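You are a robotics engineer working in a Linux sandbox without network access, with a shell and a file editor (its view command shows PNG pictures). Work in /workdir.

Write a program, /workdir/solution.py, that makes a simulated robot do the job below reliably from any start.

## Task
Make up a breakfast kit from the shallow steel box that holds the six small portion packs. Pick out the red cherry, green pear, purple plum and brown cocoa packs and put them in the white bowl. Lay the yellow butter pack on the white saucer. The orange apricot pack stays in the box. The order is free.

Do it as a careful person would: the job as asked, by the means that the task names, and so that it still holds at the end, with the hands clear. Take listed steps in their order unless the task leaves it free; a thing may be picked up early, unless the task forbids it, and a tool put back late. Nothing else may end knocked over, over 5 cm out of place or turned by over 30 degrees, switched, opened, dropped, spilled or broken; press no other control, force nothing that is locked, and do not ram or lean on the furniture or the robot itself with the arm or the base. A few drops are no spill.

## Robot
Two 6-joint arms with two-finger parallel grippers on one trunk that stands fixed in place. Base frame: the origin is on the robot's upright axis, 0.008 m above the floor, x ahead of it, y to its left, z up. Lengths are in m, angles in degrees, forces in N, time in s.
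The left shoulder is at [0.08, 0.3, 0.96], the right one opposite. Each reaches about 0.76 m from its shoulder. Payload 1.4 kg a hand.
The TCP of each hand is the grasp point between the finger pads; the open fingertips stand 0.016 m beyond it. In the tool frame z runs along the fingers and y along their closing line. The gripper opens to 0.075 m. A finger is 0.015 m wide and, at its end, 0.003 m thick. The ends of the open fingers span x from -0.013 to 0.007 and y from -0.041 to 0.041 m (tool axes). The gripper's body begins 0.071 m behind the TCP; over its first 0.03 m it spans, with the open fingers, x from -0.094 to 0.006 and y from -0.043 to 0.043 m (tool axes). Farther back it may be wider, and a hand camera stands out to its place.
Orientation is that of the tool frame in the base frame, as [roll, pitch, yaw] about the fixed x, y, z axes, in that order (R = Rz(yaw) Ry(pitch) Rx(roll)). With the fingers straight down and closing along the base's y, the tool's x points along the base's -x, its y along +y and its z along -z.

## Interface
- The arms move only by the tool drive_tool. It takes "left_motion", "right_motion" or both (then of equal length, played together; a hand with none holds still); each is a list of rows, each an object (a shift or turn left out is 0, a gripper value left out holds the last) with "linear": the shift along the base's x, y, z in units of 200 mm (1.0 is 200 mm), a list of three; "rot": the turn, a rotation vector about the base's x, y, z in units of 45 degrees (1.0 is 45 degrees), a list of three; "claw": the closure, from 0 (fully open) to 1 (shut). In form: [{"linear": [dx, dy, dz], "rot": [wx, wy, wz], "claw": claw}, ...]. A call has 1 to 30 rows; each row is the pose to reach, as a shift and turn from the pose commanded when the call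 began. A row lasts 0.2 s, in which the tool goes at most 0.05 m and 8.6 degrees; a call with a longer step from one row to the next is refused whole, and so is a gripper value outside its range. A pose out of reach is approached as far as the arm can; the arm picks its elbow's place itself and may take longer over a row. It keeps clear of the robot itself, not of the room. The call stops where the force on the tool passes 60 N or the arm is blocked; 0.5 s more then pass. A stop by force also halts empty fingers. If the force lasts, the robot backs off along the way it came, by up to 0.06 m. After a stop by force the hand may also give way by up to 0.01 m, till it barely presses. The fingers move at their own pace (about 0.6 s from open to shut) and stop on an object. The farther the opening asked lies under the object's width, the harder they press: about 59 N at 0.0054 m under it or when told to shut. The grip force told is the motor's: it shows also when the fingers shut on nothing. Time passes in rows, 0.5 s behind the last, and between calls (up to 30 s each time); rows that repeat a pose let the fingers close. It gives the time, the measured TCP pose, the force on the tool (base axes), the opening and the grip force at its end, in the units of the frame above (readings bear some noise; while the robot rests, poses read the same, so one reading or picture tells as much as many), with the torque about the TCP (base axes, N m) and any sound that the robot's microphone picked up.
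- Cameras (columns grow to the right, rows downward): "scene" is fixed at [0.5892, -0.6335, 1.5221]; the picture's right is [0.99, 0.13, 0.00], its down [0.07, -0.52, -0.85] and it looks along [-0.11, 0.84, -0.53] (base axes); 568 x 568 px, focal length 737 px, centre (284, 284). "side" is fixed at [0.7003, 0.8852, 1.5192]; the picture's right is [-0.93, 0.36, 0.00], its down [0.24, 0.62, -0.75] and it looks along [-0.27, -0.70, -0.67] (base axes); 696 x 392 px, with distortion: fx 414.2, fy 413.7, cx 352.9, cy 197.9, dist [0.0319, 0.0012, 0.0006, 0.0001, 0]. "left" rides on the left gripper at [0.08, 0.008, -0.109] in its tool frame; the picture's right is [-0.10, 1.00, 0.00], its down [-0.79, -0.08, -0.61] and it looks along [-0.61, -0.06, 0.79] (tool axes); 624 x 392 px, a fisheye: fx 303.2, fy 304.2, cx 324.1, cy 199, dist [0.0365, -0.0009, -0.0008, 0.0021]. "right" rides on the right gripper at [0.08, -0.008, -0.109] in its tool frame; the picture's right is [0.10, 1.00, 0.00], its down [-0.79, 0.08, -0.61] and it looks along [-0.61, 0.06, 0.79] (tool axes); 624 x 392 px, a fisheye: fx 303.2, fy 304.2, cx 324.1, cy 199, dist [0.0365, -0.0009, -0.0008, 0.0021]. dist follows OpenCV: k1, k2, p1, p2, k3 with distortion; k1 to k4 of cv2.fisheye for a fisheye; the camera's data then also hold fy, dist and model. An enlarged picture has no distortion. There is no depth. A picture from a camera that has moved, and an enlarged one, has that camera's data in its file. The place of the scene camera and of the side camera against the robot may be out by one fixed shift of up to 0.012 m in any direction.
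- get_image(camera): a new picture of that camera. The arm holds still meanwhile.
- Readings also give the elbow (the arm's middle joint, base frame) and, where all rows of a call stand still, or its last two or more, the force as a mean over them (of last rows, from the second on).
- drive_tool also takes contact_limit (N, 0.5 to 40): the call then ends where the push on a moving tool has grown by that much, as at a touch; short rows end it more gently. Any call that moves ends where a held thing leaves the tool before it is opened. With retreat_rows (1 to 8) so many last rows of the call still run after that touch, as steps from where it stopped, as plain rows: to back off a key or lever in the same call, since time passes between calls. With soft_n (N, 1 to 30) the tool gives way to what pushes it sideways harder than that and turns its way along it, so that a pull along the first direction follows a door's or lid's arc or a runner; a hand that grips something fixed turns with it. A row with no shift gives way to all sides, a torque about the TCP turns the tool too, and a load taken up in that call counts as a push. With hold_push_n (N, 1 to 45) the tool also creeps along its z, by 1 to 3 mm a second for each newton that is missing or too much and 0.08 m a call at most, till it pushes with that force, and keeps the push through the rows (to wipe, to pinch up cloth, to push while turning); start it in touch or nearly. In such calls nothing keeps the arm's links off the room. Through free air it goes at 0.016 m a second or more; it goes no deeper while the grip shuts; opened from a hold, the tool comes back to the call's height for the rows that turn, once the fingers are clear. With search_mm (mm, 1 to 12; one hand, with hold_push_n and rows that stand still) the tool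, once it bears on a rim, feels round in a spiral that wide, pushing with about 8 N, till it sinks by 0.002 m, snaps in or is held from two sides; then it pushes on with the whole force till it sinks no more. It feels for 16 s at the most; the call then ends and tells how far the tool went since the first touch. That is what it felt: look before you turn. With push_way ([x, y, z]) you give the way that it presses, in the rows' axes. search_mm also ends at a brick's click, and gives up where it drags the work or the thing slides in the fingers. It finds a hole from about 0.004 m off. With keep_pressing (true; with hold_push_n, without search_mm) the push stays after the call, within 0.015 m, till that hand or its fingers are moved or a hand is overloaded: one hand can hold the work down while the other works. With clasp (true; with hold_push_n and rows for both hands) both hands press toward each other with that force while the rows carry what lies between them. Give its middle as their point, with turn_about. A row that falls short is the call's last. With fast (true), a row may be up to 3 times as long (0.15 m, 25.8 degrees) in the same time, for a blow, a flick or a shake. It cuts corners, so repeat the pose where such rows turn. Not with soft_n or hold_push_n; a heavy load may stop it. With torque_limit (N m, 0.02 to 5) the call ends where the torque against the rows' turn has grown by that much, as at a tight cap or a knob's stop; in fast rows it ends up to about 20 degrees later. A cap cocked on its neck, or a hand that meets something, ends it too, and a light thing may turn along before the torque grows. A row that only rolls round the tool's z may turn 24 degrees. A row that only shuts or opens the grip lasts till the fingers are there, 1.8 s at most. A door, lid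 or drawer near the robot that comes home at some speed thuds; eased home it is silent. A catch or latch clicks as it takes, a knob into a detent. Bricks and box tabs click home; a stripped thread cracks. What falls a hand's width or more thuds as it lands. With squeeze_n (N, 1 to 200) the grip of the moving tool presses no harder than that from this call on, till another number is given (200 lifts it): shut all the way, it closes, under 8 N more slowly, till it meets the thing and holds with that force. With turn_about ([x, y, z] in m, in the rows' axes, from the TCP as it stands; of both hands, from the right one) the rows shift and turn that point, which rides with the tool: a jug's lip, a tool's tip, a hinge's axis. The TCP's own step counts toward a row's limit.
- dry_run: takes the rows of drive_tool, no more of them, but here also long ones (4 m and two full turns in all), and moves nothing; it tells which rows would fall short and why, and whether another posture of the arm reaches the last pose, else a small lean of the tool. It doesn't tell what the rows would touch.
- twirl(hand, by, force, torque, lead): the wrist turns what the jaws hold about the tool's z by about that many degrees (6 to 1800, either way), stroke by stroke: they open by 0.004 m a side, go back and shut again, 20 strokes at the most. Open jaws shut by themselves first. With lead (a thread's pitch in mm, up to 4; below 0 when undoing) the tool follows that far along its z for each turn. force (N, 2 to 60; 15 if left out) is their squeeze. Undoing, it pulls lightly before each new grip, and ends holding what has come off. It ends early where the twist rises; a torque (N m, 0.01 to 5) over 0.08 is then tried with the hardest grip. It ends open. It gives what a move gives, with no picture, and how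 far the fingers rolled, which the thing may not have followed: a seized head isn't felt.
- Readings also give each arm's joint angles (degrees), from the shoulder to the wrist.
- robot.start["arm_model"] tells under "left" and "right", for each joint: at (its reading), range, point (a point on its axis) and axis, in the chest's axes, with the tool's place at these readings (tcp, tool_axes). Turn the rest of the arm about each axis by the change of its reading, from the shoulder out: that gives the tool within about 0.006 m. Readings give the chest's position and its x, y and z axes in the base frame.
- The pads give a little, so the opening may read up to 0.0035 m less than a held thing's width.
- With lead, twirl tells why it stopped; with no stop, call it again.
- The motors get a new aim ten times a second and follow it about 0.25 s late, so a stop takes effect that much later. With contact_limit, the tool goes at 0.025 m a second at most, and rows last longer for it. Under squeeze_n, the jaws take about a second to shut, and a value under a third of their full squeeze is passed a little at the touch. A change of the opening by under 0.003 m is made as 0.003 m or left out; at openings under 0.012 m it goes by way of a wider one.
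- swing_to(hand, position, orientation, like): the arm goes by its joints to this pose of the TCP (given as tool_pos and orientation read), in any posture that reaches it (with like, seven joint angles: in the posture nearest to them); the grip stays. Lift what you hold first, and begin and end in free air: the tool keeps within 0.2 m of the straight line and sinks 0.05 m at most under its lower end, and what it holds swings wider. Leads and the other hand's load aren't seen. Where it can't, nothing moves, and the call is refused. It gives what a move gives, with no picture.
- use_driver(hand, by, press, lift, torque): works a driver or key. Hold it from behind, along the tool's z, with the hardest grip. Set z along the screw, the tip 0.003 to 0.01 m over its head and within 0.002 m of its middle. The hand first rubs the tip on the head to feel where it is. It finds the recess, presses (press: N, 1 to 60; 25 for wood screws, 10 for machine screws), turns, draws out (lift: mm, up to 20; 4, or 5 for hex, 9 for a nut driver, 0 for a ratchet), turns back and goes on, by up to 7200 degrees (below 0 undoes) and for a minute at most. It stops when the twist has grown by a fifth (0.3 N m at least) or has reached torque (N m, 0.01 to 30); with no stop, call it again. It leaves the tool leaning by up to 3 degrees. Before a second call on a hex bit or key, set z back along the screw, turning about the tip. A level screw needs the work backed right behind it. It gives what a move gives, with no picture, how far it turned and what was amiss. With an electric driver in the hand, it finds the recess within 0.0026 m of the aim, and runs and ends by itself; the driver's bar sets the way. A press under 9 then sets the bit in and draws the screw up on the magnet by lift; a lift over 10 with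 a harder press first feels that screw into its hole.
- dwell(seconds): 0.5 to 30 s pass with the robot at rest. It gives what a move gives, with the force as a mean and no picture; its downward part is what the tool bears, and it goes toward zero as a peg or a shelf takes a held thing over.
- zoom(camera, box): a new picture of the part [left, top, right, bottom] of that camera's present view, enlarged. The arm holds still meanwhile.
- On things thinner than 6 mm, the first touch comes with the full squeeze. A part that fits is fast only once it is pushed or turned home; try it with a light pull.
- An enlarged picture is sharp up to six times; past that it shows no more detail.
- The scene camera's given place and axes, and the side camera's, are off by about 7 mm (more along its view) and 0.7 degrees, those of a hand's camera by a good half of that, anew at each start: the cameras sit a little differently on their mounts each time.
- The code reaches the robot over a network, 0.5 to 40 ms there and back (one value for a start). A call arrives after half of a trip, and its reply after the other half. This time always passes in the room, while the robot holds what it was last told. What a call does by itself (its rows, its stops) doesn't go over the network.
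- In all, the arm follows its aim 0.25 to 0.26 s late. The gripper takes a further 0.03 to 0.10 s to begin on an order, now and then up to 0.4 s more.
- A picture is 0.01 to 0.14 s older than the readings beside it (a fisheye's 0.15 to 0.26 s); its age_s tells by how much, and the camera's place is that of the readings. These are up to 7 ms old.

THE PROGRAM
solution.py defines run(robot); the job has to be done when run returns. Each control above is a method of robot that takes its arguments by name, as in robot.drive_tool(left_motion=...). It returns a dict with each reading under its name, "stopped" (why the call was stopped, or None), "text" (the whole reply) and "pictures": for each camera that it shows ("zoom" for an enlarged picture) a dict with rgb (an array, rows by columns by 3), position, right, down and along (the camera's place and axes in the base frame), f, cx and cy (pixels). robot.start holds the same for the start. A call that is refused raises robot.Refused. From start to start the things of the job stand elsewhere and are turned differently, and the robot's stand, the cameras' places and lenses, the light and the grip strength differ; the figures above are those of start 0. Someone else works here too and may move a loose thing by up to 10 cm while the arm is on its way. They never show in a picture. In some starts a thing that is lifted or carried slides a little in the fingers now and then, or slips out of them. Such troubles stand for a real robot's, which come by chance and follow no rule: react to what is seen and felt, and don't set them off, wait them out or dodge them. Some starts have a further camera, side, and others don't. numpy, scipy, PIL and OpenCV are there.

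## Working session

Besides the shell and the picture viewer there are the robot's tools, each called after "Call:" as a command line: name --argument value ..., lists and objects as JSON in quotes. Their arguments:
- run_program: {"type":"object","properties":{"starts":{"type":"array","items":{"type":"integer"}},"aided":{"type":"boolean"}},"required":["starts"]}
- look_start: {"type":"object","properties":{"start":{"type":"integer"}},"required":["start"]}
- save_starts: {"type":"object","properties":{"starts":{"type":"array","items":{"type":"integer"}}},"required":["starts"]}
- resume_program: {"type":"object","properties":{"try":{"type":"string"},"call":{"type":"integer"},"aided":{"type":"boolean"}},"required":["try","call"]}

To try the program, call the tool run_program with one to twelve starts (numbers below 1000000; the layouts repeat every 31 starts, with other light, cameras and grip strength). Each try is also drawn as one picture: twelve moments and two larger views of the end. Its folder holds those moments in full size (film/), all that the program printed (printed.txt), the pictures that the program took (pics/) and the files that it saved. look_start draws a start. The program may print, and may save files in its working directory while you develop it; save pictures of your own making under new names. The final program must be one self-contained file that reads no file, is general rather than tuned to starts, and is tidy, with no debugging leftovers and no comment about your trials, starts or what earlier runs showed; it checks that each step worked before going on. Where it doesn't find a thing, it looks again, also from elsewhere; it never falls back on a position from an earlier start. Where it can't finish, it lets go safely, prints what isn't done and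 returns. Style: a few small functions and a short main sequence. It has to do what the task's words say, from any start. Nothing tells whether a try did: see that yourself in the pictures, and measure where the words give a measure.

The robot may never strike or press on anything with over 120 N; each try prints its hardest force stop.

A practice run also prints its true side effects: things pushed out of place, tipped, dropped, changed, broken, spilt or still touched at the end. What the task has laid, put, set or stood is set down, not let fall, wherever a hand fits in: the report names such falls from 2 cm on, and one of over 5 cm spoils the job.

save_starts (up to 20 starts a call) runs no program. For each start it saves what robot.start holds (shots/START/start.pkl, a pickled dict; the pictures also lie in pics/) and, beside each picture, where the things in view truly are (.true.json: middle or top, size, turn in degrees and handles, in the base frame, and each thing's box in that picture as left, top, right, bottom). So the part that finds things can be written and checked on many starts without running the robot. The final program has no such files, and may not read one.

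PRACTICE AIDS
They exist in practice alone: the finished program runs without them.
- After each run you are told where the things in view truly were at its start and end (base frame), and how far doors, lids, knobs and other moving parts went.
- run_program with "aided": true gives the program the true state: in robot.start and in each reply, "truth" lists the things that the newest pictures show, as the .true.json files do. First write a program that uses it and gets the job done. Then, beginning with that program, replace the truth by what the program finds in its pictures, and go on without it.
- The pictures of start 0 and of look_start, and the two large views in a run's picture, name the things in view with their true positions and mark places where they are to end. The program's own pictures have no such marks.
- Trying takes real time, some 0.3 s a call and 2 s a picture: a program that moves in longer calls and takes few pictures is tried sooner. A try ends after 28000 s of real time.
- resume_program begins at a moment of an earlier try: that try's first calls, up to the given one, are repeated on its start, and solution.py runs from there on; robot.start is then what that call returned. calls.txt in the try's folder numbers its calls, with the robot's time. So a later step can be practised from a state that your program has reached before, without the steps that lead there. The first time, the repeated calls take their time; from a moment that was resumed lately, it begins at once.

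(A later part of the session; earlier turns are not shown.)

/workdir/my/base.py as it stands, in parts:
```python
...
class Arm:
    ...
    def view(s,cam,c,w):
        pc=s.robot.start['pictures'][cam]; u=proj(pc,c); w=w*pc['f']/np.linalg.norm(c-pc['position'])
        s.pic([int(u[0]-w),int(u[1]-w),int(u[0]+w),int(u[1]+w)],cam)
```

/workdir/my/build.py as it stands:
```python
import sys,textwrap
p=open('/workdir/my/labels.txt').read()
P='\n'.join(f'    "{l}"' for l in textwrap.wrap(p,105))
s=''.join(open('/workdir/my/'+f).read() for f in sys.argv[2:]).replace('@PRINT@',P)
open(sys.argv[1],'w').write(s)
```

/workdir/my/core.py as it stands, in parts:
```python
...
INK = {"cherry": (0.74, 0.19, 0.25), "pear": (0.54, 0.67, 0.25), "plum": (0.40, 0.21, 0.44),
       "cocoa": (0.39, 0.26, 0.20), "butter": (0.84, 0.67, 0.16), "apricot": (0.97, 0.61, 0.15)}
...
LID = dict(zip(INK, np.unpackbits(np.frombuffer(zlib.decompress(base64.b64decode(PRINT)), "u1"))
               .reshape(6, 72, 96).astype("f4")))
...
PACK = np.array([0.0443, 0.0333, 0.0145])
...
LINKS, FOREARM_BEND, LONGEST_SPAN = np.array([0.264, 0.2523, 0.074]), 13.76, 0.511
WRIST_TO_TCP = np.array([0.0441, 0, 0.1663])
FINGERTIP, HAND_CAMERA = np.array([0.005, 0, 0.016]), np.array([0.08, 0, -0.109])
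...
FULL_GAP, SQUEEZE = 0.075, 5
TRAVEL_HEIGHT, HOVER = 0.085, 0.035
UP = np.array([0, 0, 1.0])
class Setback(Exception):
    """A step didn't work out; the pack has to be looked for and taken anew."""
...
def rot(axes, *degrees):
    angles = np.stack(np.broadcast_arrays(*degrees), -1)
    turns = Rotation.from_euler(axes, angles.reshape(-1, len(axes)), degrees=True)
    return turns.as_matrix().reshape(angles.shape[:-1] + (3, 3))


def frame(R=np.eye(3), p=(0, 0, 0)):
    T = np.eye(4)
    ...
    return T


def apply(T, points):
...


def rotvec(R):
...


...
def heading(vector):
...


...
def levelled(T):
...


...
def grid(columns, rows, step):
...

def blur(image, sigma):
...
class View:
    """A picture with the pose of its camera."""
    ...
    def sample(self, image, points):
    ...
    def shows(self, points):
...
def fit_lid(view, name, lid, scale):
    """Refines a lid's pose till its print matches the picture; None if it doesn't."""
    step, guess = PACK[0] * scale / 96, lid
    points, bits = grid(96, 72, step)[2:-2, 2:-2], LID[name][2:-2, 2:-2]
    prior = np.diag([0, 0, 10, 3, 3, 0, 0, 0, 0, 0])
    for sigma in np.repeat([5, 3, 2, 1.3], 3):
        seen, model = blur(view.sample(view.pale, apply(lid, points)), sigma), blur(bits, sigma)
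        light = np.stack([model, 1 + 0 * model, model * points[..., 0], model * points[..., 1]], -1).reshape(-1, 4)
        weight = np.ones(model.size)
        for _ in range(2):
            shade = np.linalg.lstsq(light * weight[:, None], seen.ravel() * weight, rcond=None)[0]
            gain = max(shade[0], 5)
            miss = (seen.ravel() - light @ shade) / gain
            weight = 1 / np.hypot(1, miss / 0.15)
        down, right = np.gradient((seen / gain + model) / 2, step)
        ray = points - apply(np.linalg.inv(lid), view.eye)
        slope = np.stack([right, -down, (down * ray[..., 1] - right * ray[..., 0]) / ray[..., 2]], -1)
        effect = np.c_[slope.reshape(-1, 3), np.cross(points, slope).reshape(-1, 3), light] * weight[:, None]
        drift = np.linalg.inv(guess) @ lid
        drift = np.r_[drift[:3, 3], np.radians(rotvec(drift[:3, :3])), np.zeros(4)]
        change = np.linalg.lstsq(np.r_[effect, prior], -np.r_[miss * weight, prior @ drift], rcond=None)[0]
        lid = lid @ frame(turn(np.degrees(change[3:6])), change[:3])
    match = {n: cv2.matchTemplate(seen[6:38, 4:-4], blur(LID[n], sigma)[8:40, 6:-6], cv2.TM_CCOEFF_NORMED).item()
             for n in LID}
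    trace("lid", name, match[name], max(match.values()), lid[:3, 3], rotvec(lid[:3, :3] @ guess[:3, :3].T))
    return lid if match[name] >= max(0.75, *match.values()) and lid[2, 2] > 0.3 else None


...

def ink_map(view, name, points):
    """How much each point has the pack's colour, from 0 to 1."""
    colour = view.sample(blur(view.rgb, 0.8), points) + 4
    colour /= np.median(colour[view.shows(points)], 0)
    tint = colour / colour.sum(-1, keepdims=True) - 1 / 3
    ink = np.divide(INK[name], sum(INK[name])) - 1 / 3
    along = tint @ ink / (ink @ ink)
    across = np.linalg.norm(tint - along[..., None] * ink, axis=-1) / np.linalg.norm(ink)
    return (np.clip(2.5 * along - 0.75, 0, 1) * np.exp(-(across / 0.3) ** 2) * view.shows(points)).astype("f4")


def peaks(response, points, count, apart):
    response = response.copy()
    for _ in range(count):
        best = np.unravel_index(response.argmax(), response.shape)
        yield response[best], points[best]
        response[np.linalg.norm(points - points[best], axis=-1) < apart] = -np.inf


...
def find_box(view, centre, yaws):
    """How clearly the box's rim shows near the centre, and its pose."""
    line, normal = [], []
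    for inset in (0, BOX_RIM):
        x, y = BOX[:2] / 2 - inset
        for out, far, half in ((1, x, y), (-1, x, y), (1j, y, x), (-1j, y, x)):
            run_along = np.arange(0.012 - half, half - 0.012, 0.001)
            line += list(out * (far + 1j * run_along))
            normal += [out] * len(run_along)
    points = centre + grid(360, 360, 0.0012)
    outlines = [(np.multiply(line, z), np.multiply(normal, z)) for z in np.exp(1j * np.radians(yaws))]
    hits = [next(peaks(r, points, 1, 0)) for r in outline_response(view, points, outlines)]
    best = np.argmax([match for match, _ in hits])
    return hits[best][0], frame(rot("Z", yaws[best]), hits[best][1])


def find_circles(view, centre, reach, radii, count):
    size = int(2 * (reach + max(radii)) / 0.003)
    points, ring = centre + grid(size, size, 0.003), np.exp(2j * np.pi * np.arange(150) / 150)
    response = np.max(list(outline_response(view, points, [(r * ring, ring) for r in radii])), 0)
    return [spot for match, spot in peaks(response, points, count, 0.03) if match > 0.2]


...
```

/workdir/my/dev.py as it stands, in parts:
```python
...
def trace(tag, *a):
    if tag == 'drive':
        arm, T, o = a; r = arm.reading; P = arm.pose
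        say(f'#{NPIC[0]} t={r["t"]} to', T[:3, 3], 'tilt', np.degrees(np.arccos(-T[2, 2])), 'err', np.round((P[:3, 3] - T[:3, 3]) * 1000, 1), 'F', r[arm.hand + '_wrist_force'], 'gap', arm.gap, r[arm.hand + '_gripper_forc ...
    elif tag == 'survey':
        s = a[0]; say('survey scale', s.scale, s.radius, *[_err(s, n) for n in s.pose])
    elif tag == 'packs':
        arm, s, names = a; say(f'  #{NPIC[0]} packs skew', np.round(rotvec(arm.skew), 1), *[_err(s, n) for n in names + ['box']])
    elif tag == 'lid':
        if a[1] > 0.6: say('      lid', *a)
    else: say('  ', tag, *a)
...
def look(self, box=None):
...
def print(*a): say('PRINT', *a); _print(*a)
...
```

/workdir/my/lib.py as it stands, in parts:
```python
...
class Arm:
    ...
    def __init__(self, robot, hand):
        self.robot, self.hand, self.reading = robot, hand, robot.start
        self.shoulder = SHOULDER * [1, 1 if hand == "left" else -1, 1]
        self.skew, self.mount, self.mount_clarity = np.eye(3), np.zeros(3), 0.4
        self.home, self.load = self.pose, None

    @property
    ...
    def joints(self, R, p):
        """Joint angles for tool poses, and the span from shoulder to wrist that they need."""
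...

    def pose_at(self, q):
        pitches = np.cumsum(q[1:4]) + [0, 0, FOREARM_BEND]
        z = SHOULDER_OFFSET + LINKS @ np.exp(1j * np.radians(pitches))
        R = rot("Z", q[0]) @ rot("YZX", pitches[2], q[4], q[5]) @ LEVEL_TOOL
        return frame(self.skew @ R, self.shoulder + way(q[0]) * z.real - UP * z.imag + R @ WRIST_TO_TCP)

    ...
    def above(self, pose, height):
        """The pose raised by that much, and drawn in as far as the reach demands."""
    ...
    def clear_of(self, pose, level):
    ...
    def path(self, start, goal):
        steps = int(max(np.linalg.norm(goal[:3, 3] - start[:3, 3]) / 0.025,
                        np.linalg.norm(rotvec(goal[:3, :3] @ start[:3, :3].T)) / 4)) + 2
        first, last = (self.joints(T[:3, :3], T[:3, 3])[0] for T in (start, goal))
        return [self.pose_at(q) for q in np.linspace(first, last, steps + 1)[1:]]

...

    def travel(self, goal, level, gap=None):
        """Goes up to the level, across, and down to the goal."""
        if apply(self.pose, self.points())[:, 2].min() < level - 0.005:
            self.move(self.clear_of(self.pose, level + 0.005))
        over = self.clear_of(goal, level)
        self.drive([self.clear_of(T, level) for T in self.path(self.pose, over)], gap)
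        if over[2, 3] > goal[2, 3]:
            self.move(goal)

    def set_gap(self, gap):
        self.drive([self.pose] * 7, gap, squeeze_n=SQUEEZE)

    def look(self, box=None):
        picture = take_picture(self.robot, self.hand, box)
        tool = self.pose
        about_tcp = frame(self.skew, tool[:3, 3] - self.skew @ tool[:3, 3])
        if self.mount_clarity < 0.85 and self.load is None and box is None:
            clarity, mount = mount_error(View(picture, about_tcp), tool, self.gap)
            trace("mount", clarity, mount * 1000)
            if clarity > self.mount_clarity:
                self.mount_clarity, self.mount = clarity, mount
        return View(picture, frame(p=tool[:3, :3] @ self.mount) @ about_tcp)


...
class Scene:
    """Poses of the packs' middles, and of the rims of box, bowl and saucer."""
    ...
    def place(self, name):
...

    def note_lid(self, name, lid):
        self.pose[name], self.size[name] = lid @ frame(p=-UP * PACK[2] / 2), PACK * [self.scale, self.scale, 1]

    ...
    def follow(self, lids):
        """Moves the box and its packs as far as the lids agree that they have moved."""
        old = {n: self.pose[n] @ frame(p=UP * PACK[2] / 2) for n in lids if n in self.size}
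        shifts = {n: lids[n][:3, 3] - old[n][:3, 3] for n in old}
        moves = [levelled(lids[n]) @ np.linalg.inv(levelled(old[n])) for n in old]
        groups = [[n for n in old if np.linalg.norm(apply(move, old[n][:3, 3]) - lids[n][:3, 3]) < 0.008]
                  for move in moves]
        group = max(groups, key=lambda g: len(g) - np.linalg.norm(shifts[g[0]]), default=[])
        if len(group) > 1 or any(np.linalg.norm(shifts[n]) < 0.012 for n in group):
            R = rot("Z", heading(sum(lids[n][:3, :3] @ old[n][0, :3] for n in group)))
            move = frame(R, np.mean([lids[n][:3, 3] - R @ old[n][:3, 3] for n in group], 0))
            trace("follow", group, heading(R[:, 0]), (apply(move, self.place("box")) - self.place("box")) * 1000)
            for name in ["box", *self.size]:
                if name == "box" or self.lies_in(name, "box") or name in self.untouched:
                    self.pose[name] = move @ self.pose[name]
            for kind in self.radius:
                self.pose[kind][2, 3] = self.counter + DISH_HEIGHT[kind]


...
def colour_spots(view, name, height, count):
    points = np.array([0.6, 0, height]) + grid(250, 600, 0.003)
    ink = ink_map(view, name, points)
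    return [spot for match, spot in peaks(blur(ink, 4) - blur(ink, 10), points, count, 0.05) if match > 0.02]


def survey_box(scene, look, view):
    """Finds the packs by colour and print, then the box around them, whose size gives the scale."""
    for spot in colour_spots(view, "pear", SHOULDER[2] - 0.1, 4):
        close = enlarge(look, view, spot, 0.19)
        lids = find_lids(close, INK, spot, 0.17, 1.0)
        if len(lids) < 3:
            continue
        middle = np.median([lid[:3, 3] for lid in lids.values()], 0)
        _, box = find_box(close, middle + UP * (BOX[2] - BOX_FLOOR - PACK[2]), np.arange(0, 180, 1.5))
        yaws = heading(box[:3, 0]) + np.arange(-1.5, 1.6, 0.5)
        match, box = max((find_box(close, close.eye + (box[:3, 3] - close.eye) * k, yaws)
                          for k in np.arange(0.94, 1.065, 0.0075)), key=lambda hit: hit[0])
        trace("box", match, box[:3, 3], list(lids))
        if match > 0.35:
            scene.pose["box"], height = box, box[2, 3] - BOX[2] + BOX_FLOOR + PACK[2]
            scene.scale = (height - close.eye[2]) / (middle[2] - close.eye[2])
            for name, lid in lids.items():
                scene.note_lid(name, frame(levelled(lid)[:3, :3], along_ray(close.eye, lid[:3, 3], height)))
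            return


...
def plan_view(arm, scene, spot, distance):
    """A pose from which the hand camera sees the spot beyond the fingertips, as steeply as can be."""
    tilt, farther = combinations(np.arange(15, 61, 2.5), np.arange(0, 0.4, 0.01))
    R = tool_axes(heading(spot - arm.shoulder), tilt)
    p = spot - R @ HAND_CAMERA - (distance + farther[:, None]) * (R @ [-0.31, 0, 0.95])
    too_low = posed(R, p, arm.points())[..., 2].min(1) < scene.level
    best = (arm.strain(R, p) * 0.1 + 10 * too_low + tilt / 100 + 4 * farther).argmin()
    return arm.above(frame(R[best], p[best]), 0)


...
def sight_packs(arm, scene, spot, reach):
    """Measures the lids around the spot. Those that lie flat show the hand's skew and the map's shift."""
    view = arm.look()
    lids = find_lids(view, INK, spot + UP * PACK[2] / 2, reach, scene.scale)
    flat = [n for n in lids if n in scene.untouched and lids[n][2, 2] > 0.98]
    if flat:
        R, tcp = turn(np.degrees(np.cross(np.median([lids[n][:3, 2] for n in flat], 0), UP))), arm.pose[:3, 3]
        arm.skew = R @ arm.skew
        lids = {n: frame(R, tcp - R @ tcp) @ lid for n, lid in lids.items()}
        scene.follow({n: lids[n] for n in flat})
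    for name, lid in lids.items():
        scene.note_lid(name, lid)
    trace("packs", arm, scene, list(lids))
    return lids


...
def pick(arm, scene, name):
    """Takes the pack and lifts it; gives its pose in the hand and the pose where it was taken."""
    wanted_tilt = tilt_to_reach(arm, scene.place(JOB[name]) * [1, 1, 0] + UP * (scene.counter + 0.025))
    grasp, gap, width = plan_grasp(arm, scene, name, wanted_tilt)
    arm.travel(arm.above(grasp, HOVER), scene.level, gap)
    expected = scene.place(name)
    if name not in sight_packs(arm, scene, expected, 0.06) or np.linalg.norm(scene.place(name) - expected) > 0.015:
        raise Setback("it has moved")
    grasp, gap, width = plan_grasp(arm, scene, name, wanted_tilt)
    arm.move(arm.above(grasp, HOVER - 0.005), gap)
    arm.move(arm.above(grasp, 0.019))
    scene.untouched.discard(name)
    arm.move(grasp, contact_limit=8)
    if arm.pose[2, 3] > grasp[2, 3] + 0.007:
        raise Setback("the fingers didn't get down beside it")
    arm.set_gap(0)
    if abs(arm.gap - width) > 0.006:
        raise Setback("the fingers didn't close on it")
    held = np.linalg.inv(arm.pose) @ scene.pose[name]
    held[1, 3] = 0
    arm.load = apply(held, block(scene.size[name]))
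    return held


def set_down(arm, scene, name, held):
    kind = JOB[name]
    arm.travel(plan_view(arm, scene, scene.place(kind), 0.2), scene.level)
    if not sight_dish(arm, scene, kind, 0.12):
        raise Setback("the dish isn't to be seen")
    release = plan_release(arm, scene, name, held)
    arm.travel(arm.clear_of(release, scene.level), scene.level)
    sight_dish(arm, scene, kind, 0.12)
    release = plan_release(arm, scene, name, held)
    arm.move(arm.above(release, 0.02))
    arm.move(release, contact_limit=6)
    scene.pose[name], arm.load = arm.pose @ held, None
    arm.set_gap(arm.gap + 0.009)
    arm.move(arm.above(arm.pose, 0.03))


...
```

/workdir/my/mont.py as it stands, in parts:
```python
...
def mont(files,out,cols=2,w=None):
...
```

```bash
cd /workdir && python3 - <<'E'
s=open('my/core.py').read()
a=s.index('    match = {n: cv2.matchTemplate(seen[6:38');b=s.index('def ink_map')
s=s[:a]+'''    matches = [(cv2.matchTemplate(seen[6:38, 4:-4], blur(LID[n], sigma)[8:40, 6:-6], cv2.TM_CCOEFF_NORMED).item(), n)
               for n in LID]
    trace("lid", name, *max(matches), sorted(matches)[-2], lid[:3, 3], rotvec(lid[:3, :3] @ guess[:3, :3].T))
    return *max(matches), lid


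def lid_guesses(view, centre, reach, scale):
    """Names and rough poses of what looks most like level lids within reach of the centre."""
    step = PACK[0] * scale / 32
    size = int(2 * reach / step) + 40
    points = centre + grid(size, size, step)
    top = blur(view.sample(view.pale, points) * view.shows(points), 0.8)
    grain = np.random.default_rng(0).normal(0, 3, top.shape).astype("f4")
    prints = {n: blur(cv2.resize(LID[n], (33, 25), interpolation=cv2.INTER_AREA), 0.8)[1:-1, 1:-1] for n in LID}
    matches = {}
    for yaw in range(0, 360, 10):
        warp = cv2.getRotationMatrix2D(((size - 1) / 2,) * 2, -yaw, 1)
        turned = cv2.warpAffine(top, warp, top.shape) + grain
        for name, small in prints.items():
            match = np.pad(cv2.matchTemplate(turned, small, cv2.TM_CCOEFF_NORMED), [(11, 11), (15, 15)])
            matches[name, yaw] = cv2.warpAffine(match, warp, top.shape, flags=cv2.WARP_INVERSE_MAP)
    for match, at in peaks(np.max(list(matches.values()), 0), points, 12, 0.018):
        name, yaw = max(matches, key=lambda key: matches[key][at])
        if match > 0.45:
            yield name, frame(rot("Z", yaw), points[at])


def find_lids(view, guesses, scale):
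    found = {}
    for name, guess in guesses:
        if all(np.linalg.norm(guess[:3, 3] - lid[:3, 3]) > 0.012 for lid in found.values()):
            match, read, lid = fit_lid(view, name, guess, scale)
            if match > 0.55 and (read != name or match < 0.85):
                match, read, lid = fit_lid(view, read, lid, scale)
            if match > 0.8 and lid[2, 2] > 0.3:
                found.setdefault(read, lid)
    return found


'''+s[b:]
s=s.replace('''"""Refines a lid's pose till its print matches the picture; None if it doesn't."""''','''"""Fits a lid's print to the picture: gives how well the word matches, the word, and the pose."""''')
s=s.replace("        yield response[best], points[best]\n","        yield response[best], best\n")
s=s.replace("rot(\"Z\", yaws[best]), hits[best][1])","rot(\"Z\", yaws[best]), points[hits[best][1]])")
s=s.replace("return [spot for match, spot in peaks(response, points, count, 0.03)","return [points[at] for match, at in peaks(response, points, count, 0.03)")
s=s.replace("WRIST_TO_TCP = np","DEAD_BAND = np.array([0.2, 0.8, 0.5, 0.35, 0.25, 0.3])\nWRIST_TO_TCP = np")
s=s.replace("TRAVEL_HEIGHT, HOVER","AT_FINGERTIPS = [170, 0, 480, 250]\nTRAVEL_HEIGHT, HOVER")
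open('my/core.py','w').write(s)

s=open('my/arm.py').read()
s=s.replace("        self.home, self.load = self.pose, None\n","        self.dead_band, self.lead = DEAD_BAND, np.zeros(6)\n        self.home, self.load = self.pose, None\n")
s=s.replace('''    def pose_at(self, q):''','''    def angles(self, pose):
        return self.joints(pose[:3, :3], pose[:3, 3])[0]

    def pose_at(self, q):''')
a=s.index('        first, last = (self.joints');b=s.index('    def travel')
s=s[:a]+'''        return [self.pose_at(q) for q in np.linspace(self.angles(start), self.angles(goal), steps + 1)[1:]]

    def drive(self, poses, gap=None):
        """Plays the poses from the measured one on; each joint is led by the dead band of its friction."""
        for first in range(0, len(poses), 29):
            q, lead_before, rows = self.angles(self.pose), self.lead, []
            aim = self.pose_at(q + self.lead)
            for pose in poses[first:first + 29]:
                q, step = self.angles(pose), self.angles(pose) - q
                self.lead = (self.lead + 10 * step).clip(-self.dead_band, self.dead_band)
                T = self.pose_at(q + self.lead)
                rows.append({"linear": ((T[:3, 3] - aim[:3, 3]) / 0.2).tolist(),
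                             "rot": (rotvec(T[:3, :3] @ aim[:3, :3].T) @ self.skew / 45).tolist(),
                             **({} if gap is None else {"claw": float(1 - min(gap / FULL_GAP, 1))})})
            self.reading = self.robot.drive_tool(**{self.hand + "_motion": rows + rows[-1:]}, squeeze_n=SQUEEZE)
            miss = q - self.angles(self.pose)
            trace("drive", self, pose, miss, self.lead - lead_before)
            if self.reading["stopped"]:
                raise Setback(self.reading["stopped"])
            learnt = 0.1 * miss.clip(-0.5, 0.5) * (self.lead - lead_before) / self.dead_band
            self.dead_band = (self.dead_band + learnt).clip(0.3 * DEAD_BAND, 2 * DEAD_BAND)

    def move(self, goal, gap=None):
        self.drive(self.path(self.pose, goal), gap)

'''+s[b:]
s=s.replace("self.drive([self.pose] * 7, gap, squeeze_n=SQUEEZE)","self.drive([self.pose] * 7, gap)")
s=s.replace("self.load is None and box is None:","self.load is None and box == AT_FINGERTIPS:")
s=s.replace('''        if apply(self.pose, self.points())[:, 2].min() < level - 0.005:
            self.move(self.clear_of(self.pose, level + 0.005))
''','''        if apply(self.pose, self.points())[:, 2].min() < level - 0.008:
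            self.move(self.clear_of(self.pose, level))
''')
open('my/arm.py','w').write(s)

s=open('my/job.py').read()
s=s.replace("return [spot for match, spot in peaks(blur","return [points[at] for match, at in peaks(blur")
s=s.replace("find_lids(close, INK, spot, 0.17, 1.0)","find_lids(close, lid_guesses(close, spot, 0.17, 1.0), 1.0)")
s=s.replace("(R @ [-0.31, 0, 0.95])","(R @ [-0.38, 0, 0.925])")
s=s.replace('''    view = arm.look()
    lids = find_lids(view, INK, spot + UP * PACK[2] / 2, reach, scene.scale)
''','''    view = arm.look(AT_FINGERTIPS)
    known = [(n, scene.lid(n)) for n in scene.size if view.shows(scene.place(n))]
    lids = find_lids(view, [*lid_guesses(view, spot + UP * PACK[2] / 2, reach, scene.scale), *known], scene.scale)
''')
s=s.replace('''    def note_lid''','''    def lid(self, name):
        return self.pose[name] @ frame(p=UP * PACK[2] / 2)

    def note_lid''')
s=s.replace("old = {n: self.pose[n] @ frame(p=UP * PACK[2] / 2) for","old = {n: self.lid(n) for")
a=s.index('    expected = scene.place(name)');b=s.index('    if arm.pose[2, 3] > grasp')
s=s[:a]+'''    expected = levelled(scene.pose[name])
    seen = sight_packs(arm, scene, scene.place(name), 0.06)
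    change = np.linalg.inv(expected) @ levelled(scene.pose[name])
    if name not in seen or np.linalg.norm(change[:3, 3]) > 0.015 or abs(heading(change[:3, 0])) > 8:
        raise Setback("it has moved")
    grasp = expected @ change @ np.linalg.inv(expected) @ grasp
    arm.move(arm.above(grasp, 0.022))
    scene.untouched.discard(name)
    arm.move(arm.above(grasp, 0))
'''+s[b:]
s=s.replace("arm.move(release, contact_limit=6)","arm.move(release)")
open('my/job.py','w').write(s)

s=open('my/dev.py').read()
s=s.replace("arm, T, o = a;","arm, T, miss, dl = a; o = ' '.join(f'{m:.1f}' + '*' * int(abs(d) > b) for m, d, b in zip(miss, dl, arm.dead_band)) + f' db {arm.dead_band[1]:.2f} {arm.dead_band[2]:.2f}';")
s=s.replace("if a[1] > 0.6:","if a[1] > 0.55:")
open('my/dev.py','w').write(s)
E
python3 my/build.py my/lib.py core.py arm.py job.py && python3 my/build.py solution.py core.py arm.py job.py dev.py && cat > my/t7.py <<'E'
import sys;sys.path.insert(0,'my')
import lib,pickle,time,glob;from lib import *
np.set_printoptions(precision=3,suppress=True,linewidth=200)
def load(run):
    L=pickle.load(open(f'{run}/log.pkl','rb'))
    import json
    files=sorted(f for f in glob.glob(f'{run}/pics/*.png') if not f.split('/')[-1].startswith('000'))
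    pos={f:np.array(json.load(open(f[:-3]+'json'))['position']) for f in files}
    for e in L:
        f=[f for f in files if np.abs(pos[f]-e['lens']['position']).max()<1e-6 and json.load(open(f[:-3]+'json'))['f']==e['lens']['f']][0];files.remove(f)
        v=View(dict(e['lens'],rgb=cv2.imread(f)[...,::-1]));v.pose=e['pose'];e['view']=v;e['file']=f
        if e['scene']: s=Scene();s.__dict__=e['scene'];e['scene']=s
    return L
if __name__=='__main__':
  for e in load('runs/007_start0')[:6]:
    v=e['view'];t=time.time();G=list(lid_guesses(v,e['scene'].place('box')-[0,0,0.0115],0.15,1));t1=time.time()
    print(e['file'],len(G),list(find_lids(v,G,1)),round(t1-t,1),round(time.time()-t1,1))
E
python3 my/t7.py
```

```text
runs/007_start0/pics/008_left.png 12 [] 0.2 0.3
runs/007_start0/pics/011_left.png 12 ['cocoa', 'apricot', 'plum', 'pear', 'cherry'] 0.2 0.4
runs/007_start0/pics/013_left.png 12 ['plum', 'pear', 'cocoa', 'cherry'] 0.2 0.3
runs/007_start0/pics/015_left.png 12 ['plum', 'pear', 'cherry'] 0.2 0.3
runs/007_start0/pics/019_left.png 12 ['plum', 'pear', 'cherry'] 0.2 0.3
runs/007_start0/pics/026_left.png 12 ['plum', 'cocoa', 'pear', 'cherry'] 0.2 0.3
```

Call:
run_program --starts '[0]' --aided true

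```text
start 0: the program ran to its end; ended at 162 s after 117 calls; force stops 0; side effects: none; picture: runs/008_start0/film.png
truly, at the start (base frame, m): cherry portion middle [0.564, 0.31, 0.863], turned -180.0 degrees; cereal bowl middle [0.536, 0.474, 0.881], turned -155.0 degrees; pear portion middle [0.565, 0.23, 0.863], turned -180.0 degrees; plum portion middle [0.565, 0.15, 0.863], turned -180.0 degrees; cocoa portion middle [0.64, 0.23, 0.863], turned -180.0 degrees; butter portion middle [0.639, 0.32, 0.863], turned -180.0 degrees; saucer middle [0.608, -0.001, 0.862], turned -7.0 degrees; probe thermometer middle [0.555, -0.328, 0.863], turned -90.0 degrees; fruit pan middle [0.605, 0.23, 0.867], turned -90.0 degrees; apricot portion middle [0.64, 0.14, 0.863], turned -180.0 degrees; ice maker switch middle [0.702, -0.19, 0.932], turned to -0.0 degrees (shut 0.0, open 44.0); salad counter top drawer middle [0.664, -0.33, 0.669], slid to 0.0 (shut 0.0, open 0.46); blending pot middle [0.636, -0.6, 0.907], turned -180.0 degrees; egg middle [0.563, 0.657, 0.875], turned -175.0 degrees; plate warmer door middle [0.476, 0.232, 0.49], turned to 0.0 degrees (shut 0.0, open 100.0); egg middle [0.624, 0.647, 0.876], turned 180.0 degrees
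truly, at the end (base frame, m): cherry portion middle [0.537, 0.464, 0.873], turned -167.0 degrees; cereal bowl middle [0.536, 0.475, 0.881], turned -155.0 degrees; pear portion middle [0.53, 0.496, 0.88], turned -167.0 degrees; plum portion middle [0.547, 0.456, 0.888], turned -149.0 degrees; cocoa portion middle [0.529, 0.473, 0.902], turned -162.0 degrees; butter portion middle [0.613, 0.001, 0.868], turned 151.0 degrees; saucer middle [0.608, -0.001, 0.862], turned -7.0 degrees; probe thermometer middle [0.555, -0.328, 0.863], turned -90.0 degrees; probe thermometer switch middle [0.529, -0.436, 0.861], turned to -0.0 degrees (shut 0.0, open 44.0); fruit pan middle [0.605, 0.23, 0.867], turned -90.0 degrees; apricot portion middle [0.64, 0.14, 0.863], turned -180.0 degrees; ice maker switch middle [0.702, -0.19, 0.932], turned to -0.0 degrees (shut 0.0, open 44.0); salad counter top drawer middle [0.664, -0.33, 0.669], slid to 0.0 (shut 0.0, open 0.46); blending pot middle [0.636, -0.6, 0.907], turned -180.0 degrees; egg middle [0.563, 0.657, 0.875], turned -175.0 degrees; egg middle [0.624, 0.647, 0.876], turned 180.0 degrees
truly, parts that move: ice maker switch turns from 0 (shut) to 44 (open) degrees: -0 at the start, -0 to -0 on the way, -0 at the end; salad counter top drawer slides from 0 (shut) to 460 (open) mm: 0 at the start, 0 to 0 on the way, 0 at the end; plate warmer door turns from 0 (shut) to 100 (open) degrees: 0 at the start, 0 to 0 on the way, 0 at the end; plate warmer dial turns from 0 (shut) to 180 (open) degrees: 0 at the start, 0 to 0 on the way, 0 at the end; ice maker lid turns from 0 (shut) to 100 (open) degrees: -0 at the start, -0 to -0 on the way, -0 at the end; probe thermometer switch turns from 0 (shut) to 44 (open) degrees: -0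 at the start, -0 to -0 on the way, -0 at the end
cherry: it has moved
pear: it isn't to be seen
calls 117 cpu 15
```

```bash
cd /workdir && cat > my/tr.sh <<'E'
#!/bin/bash
grep -v '  lid \|  rim ' /workdir/runs/$1*/trace.txt | sed 's/ portion//; s/  */ /g' | cut -c1-${4:-190} | sed -n "${2:-1},${3:-1000}p"
E
chmod +x my/tr.sh; my/tr.sh 008 1 100
```

```text
 box 0.776 [0.616 0.231 0.895] ['apricot', 'cocoa', 'plum', 'pear', 'butter', 'cherry']
survey scale 0.993 saucer=0.064 bowl=0.0711 box [11 1 13] apr [10 1 13] coc [10 2 13] plu [ 9 2 13] pea [ 9 3 13] but [11 2 13] che [10 3 13] sau [ 8 -3 13] bow [10 3 12]
#5 t=5.4 to [0.394 0.298 0.986] tilt 0.854 err [ 0.3 0.1 -0.5] F [0.3, -0.9, -2.1] gap 0.075 0 0.0 -0.3 0.2 -0.2 -0.1 0.0 db 0.80 0.50 
#6 t=7.7 to [0.529 0.242 1.019] tilt 25 err [ 0.2 0.4 -1. ] F [3.3, -0.3, 2.8] gap 0.075 0.1 -0.0* 0.5* -1.2 0.9* -0.1* 0.1* db 0.83 0.48 
 mount 0.951 [-9.267 1.092 8.123]
 follow ['plum', 'cherry', 'pear'] 0.748 [ -2.974 -2.595 -19.007]
 #7 packs skew [-0.5 -2.9 0. ] plu [ 7 -1 -6] che [ 6 0 -6] pea [ 6 -1 -6] box [ 8 -1 -6]
#8 t=10.3 to [0.532 0.309 0.954] tilt 17.5 err [-0.6 0.4 -0.7] F [-2.8, -0.7, 0.1] gap 0.075 0.1 -0.1* -0.3 0.3 -0.4* 0.0 -0.0* db 0.93 0.47 
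 follow ['butter', 'pear', 'cherry', 'apricot'] 0.0492 [-1.99 1.696 1.785]
 #9 packs skew [-0.5 -3. -0. ] but [ 6 2 -5] pea [ 4 1 -4] che [ 4 1 -4] apr [ 6 1 -4] box [ 6 0 -5]
 grasp cherry 0.599 hit=0 side=2 sw=0 lean=0 tilt=17.5 back=0 bias=0 room=7 span=0.49
 TRUE cherry [0.567, 0.279, 0.863] -179 0 was [0.564, 0.31, 0.863]
#10 t=12.1 to [0.552 0.311 0.949] tilt 17.5 err [ 1.3 -0.2 -2. ] F [5.5, 0.0, 2.6] gap 0.0571 0.1 -0.1 -1.0 1.4 -0.6 0.3* -0.1 db 0.92 0.47 
#11 t=13.4 to [0.563 0.311 0.904] tilt 17.5 err [-2.3 -2.1 2.1] F [13.0, 0.4, 2.8] gap 0.0479 0.1 0.3* 0.6* -0.7* -0.1* -0.3* 0.2* db 0.92 0.47 
 follow ['pear', 'butter'] -0.0283 [-2.724 -2.056 3.786]
 #12 packs skew [-0.6 -2.5 0. ] che [ 1 0 -1] pea [ 1 -1 0] but [ 3 0 -1] box [ 3 -2 -1]
PRINT cherry: it has moved
#13 t=15.1 to [0.549 0.309 0.953] tilt 16.8 err [2.5 2.2 4.1] F [-0.8, 0.4, 0.6] gap 0.0479 0 -0.3 -0.1* 1.1* -0.1* 0.1 -0.1 db 0.82 0.37 
#14 t=16.4 to [0.53 0.28 0.959] tilt 17.5 err [-1.3 1.3 -0.1] F [6.1, -0.2, 2.1] gap 0.075 0 -0.2 0.3* -0.6* 0.1* 0.2* -0.1 db 0.81 0.26 
 follow ['cocoa', 'cherry', 'pear', 'apricot', 'plum', 'butter'] -0.209 [ 2.545 -0.58 -3.697]
 #15 packs skew [-0.5 -2.9 -0. ] coc [ 4 -1 -4] che [ 4 -1 -4] pea [ 4 -2 -4] apr [ 6 -2 -5] plu [ 4 -1 -3] but [ 6 0 -5] box [ 5 -2 -5]
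 grasp cherry 0.599 hit=0 side=2 sw=0 lean=0 tilt=17.5 back=0 bias=0 room=7 span=0.493
#16 t=18.9 to [0.552 0.279 0.949] tilt 17.5 err [-1.6 -1.4 -5.5] F [-10.4, 0.1, -3.2] gap 0.0482 0.1 0.2 -0.4* -0.6* 0.0* -0.1* 0.1 db 0.75 0.15 
#17 t=20.2 to [0.566 0.278 0.904] tilt 17.5 err [-0.2 -0.6 1.2] F [-7.4, -0.3, -0.5] gap 0.0482 0 0.1* 0.1 0.1* -0.2* -0.1* -0.0* db 0.68 0.29 
 follow ['pear', 'cherry'] 0.491 [-3.646 4.816 4.411]
 #18 packs skew [-0.6 -2.6 0. ] pea [0 3 0] che [0 4 0] box [2 2 0]
#19 t=21.7 to [0.562 0.283 0.895] tilt 17.5 err [ 0.3 -0.3 -1.5] F [3.0, 0.4, -1.1] gap 0.0482 0 0.1 -0.0* -0.3 0.3 -0.1* 0.1* db 0.68 0.31 
#20 t=22.8 to [0.562 0.283 0.873] tilt 17.5 err [ 0.6 -0.6 2.1] F [6.8, -0.7, 0.6] gap 0.0482 0.2 0.0 0.3 -0.1 0.2 0.2* 0.0* db 0.68 0.30 
#21 t=25.9 to [0.562 0.282 0.875] tilt 17.8 err [-0.9 0.2 1. ] F [-2.6, -0.1, 0.6] gap 0.033 5.4 -0.0 0.3 -0.4 0.0 0.0 -0.0 db 0.68 0.30 
 TRUE cherry [0.564, 0.282, 0.939] -180 1 was [0.566, 0.281, 0.864]
#22 t=27.6 to [0.551 0.283 0.957] tilt 17.8 err [ 1.5 2.2 -0.1] F [-7.5, 0.1, -3.0] gap 0.033 5.8 -0.2 -0.7* 1.4* -0.5* -0.1 -0.0 db 0.68 0.30 
 TRUE cherry [0.525, 0.472, 0.968] -162 7 was [0.564, 0.282, 0.939]
#23 t=30.2 to [0.52 0.467 0.979] tilt 25 err [-0.3 -1.5 -1.7] F [1.6, 0.2, -0.1] gap 0.033 6 0.1 -0.2* 0.1* -0.3* 0.1 0.2 db 0.58 0.20 
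 dish bowl [-13.701 -7.668 0. ] 0.927 0.477
 release cherry 0.858 az=0 tilt=17.5 lean=0 near=0 fall=0 slant=0.132 height=14.3 span=0.484
 TRUE cherry [0.533, 0.472, 0.941] -162 1 was [0.525, 0.472, 0.968]
#25 t=31.5 to [0.523 0.465 0.957] tilt 17.5 err [-0.3 1. 1. ] F [-2.0, -0.5, -0.6] gap 0.033 5.8 -0.1* 0.3* -0.4* 0.3* 0.2* -0.5 db 0.63 0.23 
 dish bowl [0.529 2.063 0. ] 0.976 0.53
 release cherry 0.858 az=0 tilt=17.5 lean=0 near=0 fall=0 slant=0.132 height=14.3 span=0.485
 TRUE cherry [0.534, 0.473, 0.889] -162 1 was [0.533, 0.472, 0.941]
#27 t=33.1 to [0.528 0.469 0.899] tilt 17.5 err [ 0.7 -1.3 2.3] F [6.4, 1.7, 0.7] gap 0.033 5.5 0.3* 0.5* -0.4* 0.3* -0.3 0.0* db 0.70 0.31 
 TRUE cherry [0.535, 0.475, 0.873] -161 0 was [0.534, 0.473, 0.889]
#28 t=34.2 to [0.528 0.469 0.879] tilt 17.5 err [1.6 0.9 5.9] F [1.2, 0.2, 3.2] gap 0.033 6.1 -0.0 0.2* 0.9 -0.5 0.0* 0.0* db 0.61 0.24 
#29 t=36.5 to [0.53 0.47 0.885] tilt 18.1 err [-1. -0.6 -4.1] F [-0.1, -0.1, 2.1] gap 0.042 0 0.0 -0.1 -0.8 0.6 -0.0 0.1 db 0.66 0.23 
#30 t=37.8 to [0.529 0.469 0.911] tilt 17.8 err [-1.5 0.2 -6.1] F [-4.3, -2.3, -1.4] gap 0.042 0 -0.1 -0.2 -0.9* 0.6* 0.0 -0.1 db 0.66 0.23 
#31 t=39.2 to [0.522 0.468 0.954] tilt 17.2 err [0.2 2.5 2.4] F [-3.7, -2.2, -0.8] gap 0.042 0.1 -0.3 -0.4 1.4 -0.6 0.1 -0.1 db 0.66 0.33 
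#32 t=40.3 to [0.505 0.461 0.961] tilt 17.5 err [ 1.7 -3.4 0.4] F [8.8, 2.9, 3.5] gap 0.075 0 0.5* -0.3* 0.6* -0.3* -0.1* 0.6* db 0.66 0.32 
 #33 packs skew [-0.6 -2.6 0. ] che [ 3 -6 -6] box [2 2 0]
#34 t=43.4 to [0.527 0.238 0.96 ] tilt 17.5 err [-0.6 1.8 -0.7] F [1.1, -0.6, -1.1] gap 0.075 0 -0.3 0.1 -0.2 -0.0 0.3* -0.4* db 0.71 0.42 
 follow ['cocoa', 'pear', 'plum'] -0.476 [ 4.038 -3.593 -4.522]
 #35 packs skew [-0.7 -3.2 0. ] coc [ 4 0 -3] pea [ 4 -1 -5] plu [ 4 -1 -4] box [ 6 -1 -5]
 grasp pear 0.667 hit=0 side=2 sw=0 lean=0 tilt=20 back=0 bias=0 room=7 span=0.486
#36 t=45.5 to [0.557 0.23 0.949] tilt 20 err [-0.7 0.4 1.6] F [-11.7, 1.3, -3.6] gap 0.054 0.1 -0.0 0.7* -0.9* 0.4* -0.0* -0.0* db 0.71 0.41 
#37 t=46.9 to [0.563 0.229 0.903] tilt 20 err [ 0.5 -2.1 -3.2] F [9.1, -0.2, 1.5] gap 0.0479 0.1 0.2 -1.0* 1.2* -0.6* -0.1* 0.1 db 0.81 0.51 
 follow ['pear', 'cocoa', 'plum'] 0.274 [-2.142 0.972 2.419]
 #38 packs skew [-1. -2.9 0. ] pea [ 2 0 -2] coc [ 3 1 -2] plu [ 2 0 -1] box [ 4 0 -2]
#39 t=48.4 to [0.561 0.23 0.893] tilt 20 err [-0.1 0.1 2. ] F [7.9, -1.4, 1.2] gap 0.0479 0.1 0.0* 0.3 -0.1 0.0 -0.1* 0.0 db 0.91 0.60 
#40 t=49.5 to [0.561 0.23 0.871] tilt 20 err [-0.3 0.1 -1.4] F [0.7, -0.3, 2.9] gap 0.0479 0 -0.0 0.5* -1.3 1.1 0.0* -0.0* db 0.90 0.60 
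#41 t=52.8 to [0.56 0.23 0.87] tilt 20.3 err [ 0.2 -0.4 0.1] F [-4.5, 0.4, 1.7] gap 0.033 6.8 0.0 -0.1 0.1 -0.1 0.0 0.2 db 1.00 0.60 
 TRUE pear [0.567, 0.228, 0.938] 180 1 was [0.564, 0.228, 0.863]
#42 t=54.5 to [0.558 0.23 0.951] tilt 20.3 err [-0.8 2.1 -0.3] F [-7.1, 0.6, -2.7] gap 0.033 7 -0.2 -0.5 0.9* -0.9* -0.1 0.0 db 1.00 0.60 
 TRUE pear [0.514, 0.466, 0.973] -161 3 was [0.567, 0.228, 0.938]
#43 t=57.4 to [0.509 0.462 0.978] tilt 22.5 err [ 1.5 -1.9 0.4] F [7.0, 1.2, 1.1] gap 0.033 6.7 0.3 0.2* -0.3* 0.4* -0.2 0.3 db 1.00 0.50 
 dish bowl [ 2.447 -2.02 0. ] 0.949 0.436
 release pear 2.11 az=0 tilt=17.5 lean=0 near=0 fall=0 slant=2.85 height=34.9 span=0.492
 TRUE pear [0.529, 0.486, 0.938] -162 3 was [0.514, 0.466, 0.973]
#45 t=58.8 to [0.518 0.484 0.952] tilt 17.5 err [ 0.2 -0.2 -1. ] F [-10.6, -3.9, -3.3] gap 0.033 6.7 -0.1 -1.0* 1.7* -1.1* 0.4 -0.4 db 0.96 0.43 
 dish bowl [3.609 5.509 0. ] 1.03 0.574
 release pear 2.13 az=0 tilt=20 lean=0 near=0 fall=0.592 slant=0.353 height=34.5 span=0.486
 TRUE pear [0.53, 0.496, 0.909] -161 1 was [0.529, 0.486, 0.938]
#47 t=60.2 to [0.527 0.491 0.913] tilt 20 err [-0.4 -0.6 3. ] F [6.0, 0.7, 0.7] gap 0.033 7 0.1 0.5* -0.2* -0.0* -0.2* 0.1* db 0.86 0.33 
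 TRUE pear [0.531, 0.498, 0.89] -161 1 was [0.53, 0.496, 0.909]
#48 t=61.3 to [0.527 0.491 0.893] tilt 20 err [1. 0.8 4.4] F [2.2, 0.2, 1.0] gap 0.033 7.2 -0.0 0.5 0.1 0.1 -0.1* -0.1* db 0.76 0.28 
 TRUE cherry [0.537, 0.465, 0.873] -167 0 was [0.535, 0.475, 0.873]
 TRUE pear [0.53, 0.494, 0.881] -167 30 was [0.531, 0.498, 0.89]
#49 t=63.6 to [0.528 0.492 0.897] tilt 20.6 err [0. 0.1 0. ] F [1.0, -0.3, -0.1] gap 0.042 0.2 -0.0 -0.2 0.3 -0.2 -0.0 -0.0 db 0.78 0.27 
#50 t=64.9 to [0.528 0.492 0.927] tilt 20.5 err [-1.6 -0.6 -6.8] F [-6.3, -2.2, -2.2] gap 0.042 0.1 -0.1 -0.1* -1.2* 0.7* 0.2 0.0 db 0.78 0.27 
#51 t=66.2 to [0.526 0.491 0.951] tilt 19.8 err [-0.4 2.7 1.9] F [-0.2, 0.3, -0.2] gap 0.042 0 -0.3 -0.3 1.0 -0.5 0.2 -0.2 db 0.76 0.37 
#52 t=67.3 to [0.51 0.484 0.96 ] tilt 22.5 err [ 0.7 -1.5 -0.4] F [0.3, 1.9, -1.3] gap 0.075 0.2 0.3* 0.4* -0.8* 0.6* -0.2* 0.2* db 0.76 0.36 
 #53 packs skew [-1. -2.9 0. ] che [ 6 -7 -5] box [ 4 0 -2]
#54 t=69.6 to [0.463 0.465 1.021] tilt 20 err [1.3 0. 0.7] F [0.8, -0.4, -2.5] gap 0.075 0 0.1* -0.4 0.9* -0.4* -0.1* 0.1 db 0.68 0.26 
 #55 packs skew [-1. -2.9 0. ] che [ 5 -6 -6] box [ 4 0 -2]
PRINT pear: it isn't to be seen
#56 t=73.7 to [0.522 0.164 0.955] tilt 22.5 err [-1.6 1.1 -2.1] F [-10.9, 3.3, -2.7] gap 0.075 0.1 -0.1* -0.2* -0.1* -0.4* 0.2 -0.2* db 0.68 0.15 
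 follow ['apricot', 'cocoa', 'plum'] -0.0295 [ 0.797 2.227 -2.777]
 #57 packs skew [-0.8 -2.9 0. ] apr [ 5 3 -5] coc [ 4 3 -5] plu [ 3 2 -4] box [ 4 2 -5]
 grasp plum 0.75 hit=0 side=2 sw=0 lean=0 tilt=22.5 back=0 bias=0 room=7 span=0.49
#58 t=76.1 to [0.552 0.155 0.949] tilt 22.5 err [1.1 0.4 3.3] F [4.9, -1.6, 1.7] gap 0.0482 0.1 -0.1 -0.3 1.3* -0.6* 0.0* -0.1* db 0.64 0.15 
#59 t=77.4 to [0.562 0.152 0.904] tilt 22.5 err [-0.6 -0.7 -1.3] F [8.2, -1.4, 2.3] gap 0.0482 0.1 0.1 0.5* -1.2* 0.8* -0.2 0.2 db 0.64 0.15 
 follow ['plum', 'apricot'] 0.143 [-2.315 0.217 3.797]
 #60 packs skew [-0.9 -2.4 0. ] plu [1 2 0] apr [ 3 3 -1] box [ 2 2 -1]
#61 t=78.9 to [0.56 0.152 0.895] tilt 22.5 err [-0.8 -0.5 -2.9] F [7.5, -1.8, 0.3] gap 0.0482 0.1 0.0 -0.9 1.1 -0.9 0.1 0.1 db 0.55 0.15 
#62 t=80.0 to [0.56 0.152 0.873] tilt 22.5 err [0.7 0.7 1.2] F [7.4, -2.1, -0.1] gap 0.0482 0 -0.1* 0.4 -0.5 0.5 -0.1 -0.0* db 0.54 0.15 
#63 t=83.1 to [0.56 0.153 0.874] tilt 22.9 err [ 0.3 0.3 -0.1] F [6.3, -1.7, 0.3] gap 0.033 5.9 0.0 0.1 -0.3 0.3 -0.3 0.0 db 0.54 0.15 
 TRUE plum [0.564, 0.152, 0.939] 180 1 was [0.566, 0.151, 0.863]
#64 t=84.9 to [0.553 0.155 0.954] tilt 23.1 err [0. 1.4 0.7] F [-5.9, 2.4, -2.5] gap 0.033 6 -0.1 -0.1* 0.4* -0.3* -0.2 0.1 db 0.54 0.15 
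 TRUE plum [0.519, 0.47, 0.968] -161 0 was [0.564, 0.152, 0.939]
#65 t=88.4 to [0.515 0.466 0.979] tilt 22.5 err [-0.6 -2.5 -2.3] F [5.9, 1.9, 2.1] gap 0.033 6.1 0.1 0.3* -1.0* 0.4* 0.4* 0.1 db 0.51 0.15 
 dish bowl [-5.346 -6.069 0. ] 0.936 0.449
 release plum 3.15 az=15 tilt=22.5 lean=0 near=0 fall=0.858 slant=1.02 height=48.6 span=0.482
```

View /workdir/runs/008_start0/film.png

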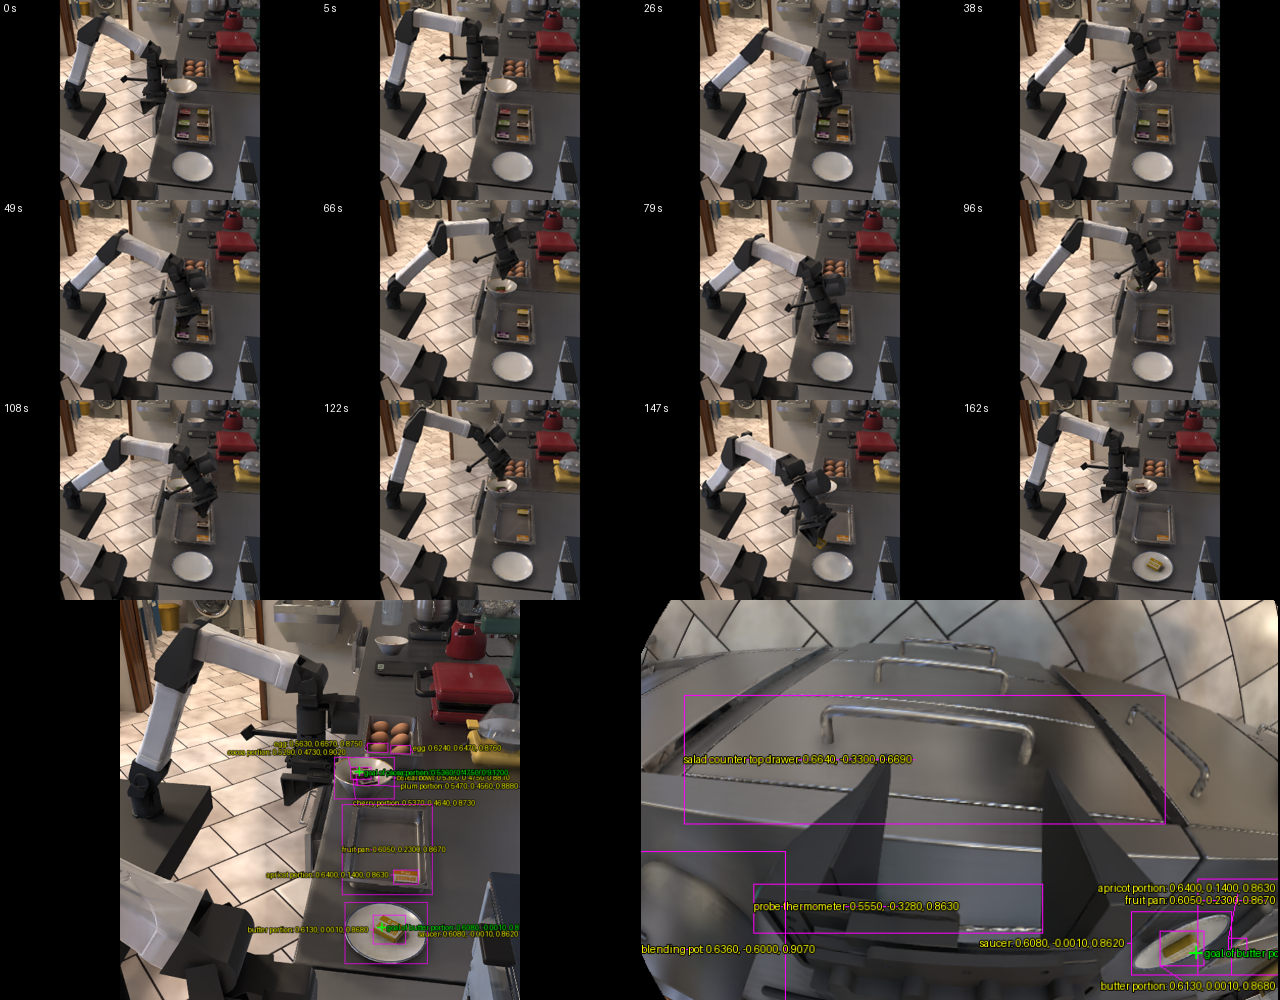

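```bash
cd /workdir && python3 - <<'E'
import sys;sys.path.insert(0,'my')
from t7 import *;from mont import mont
L={e['n']:e for e in load('runs/008_start0')};print(list(L))
mont([L[n]['file'] for n in (7,12,24,26,53,55,73,93)if n in L],'my/a.png',4,380)
E
```

```text
[7, 9, 12, 15, 18, 24, 26, 33, 35, 38, 44, 46, 53, 55, 57, 60, 66, 68, 75, 77, 79, 82, 88, 90, 96, 98, 101, 107, 109, 116]
```

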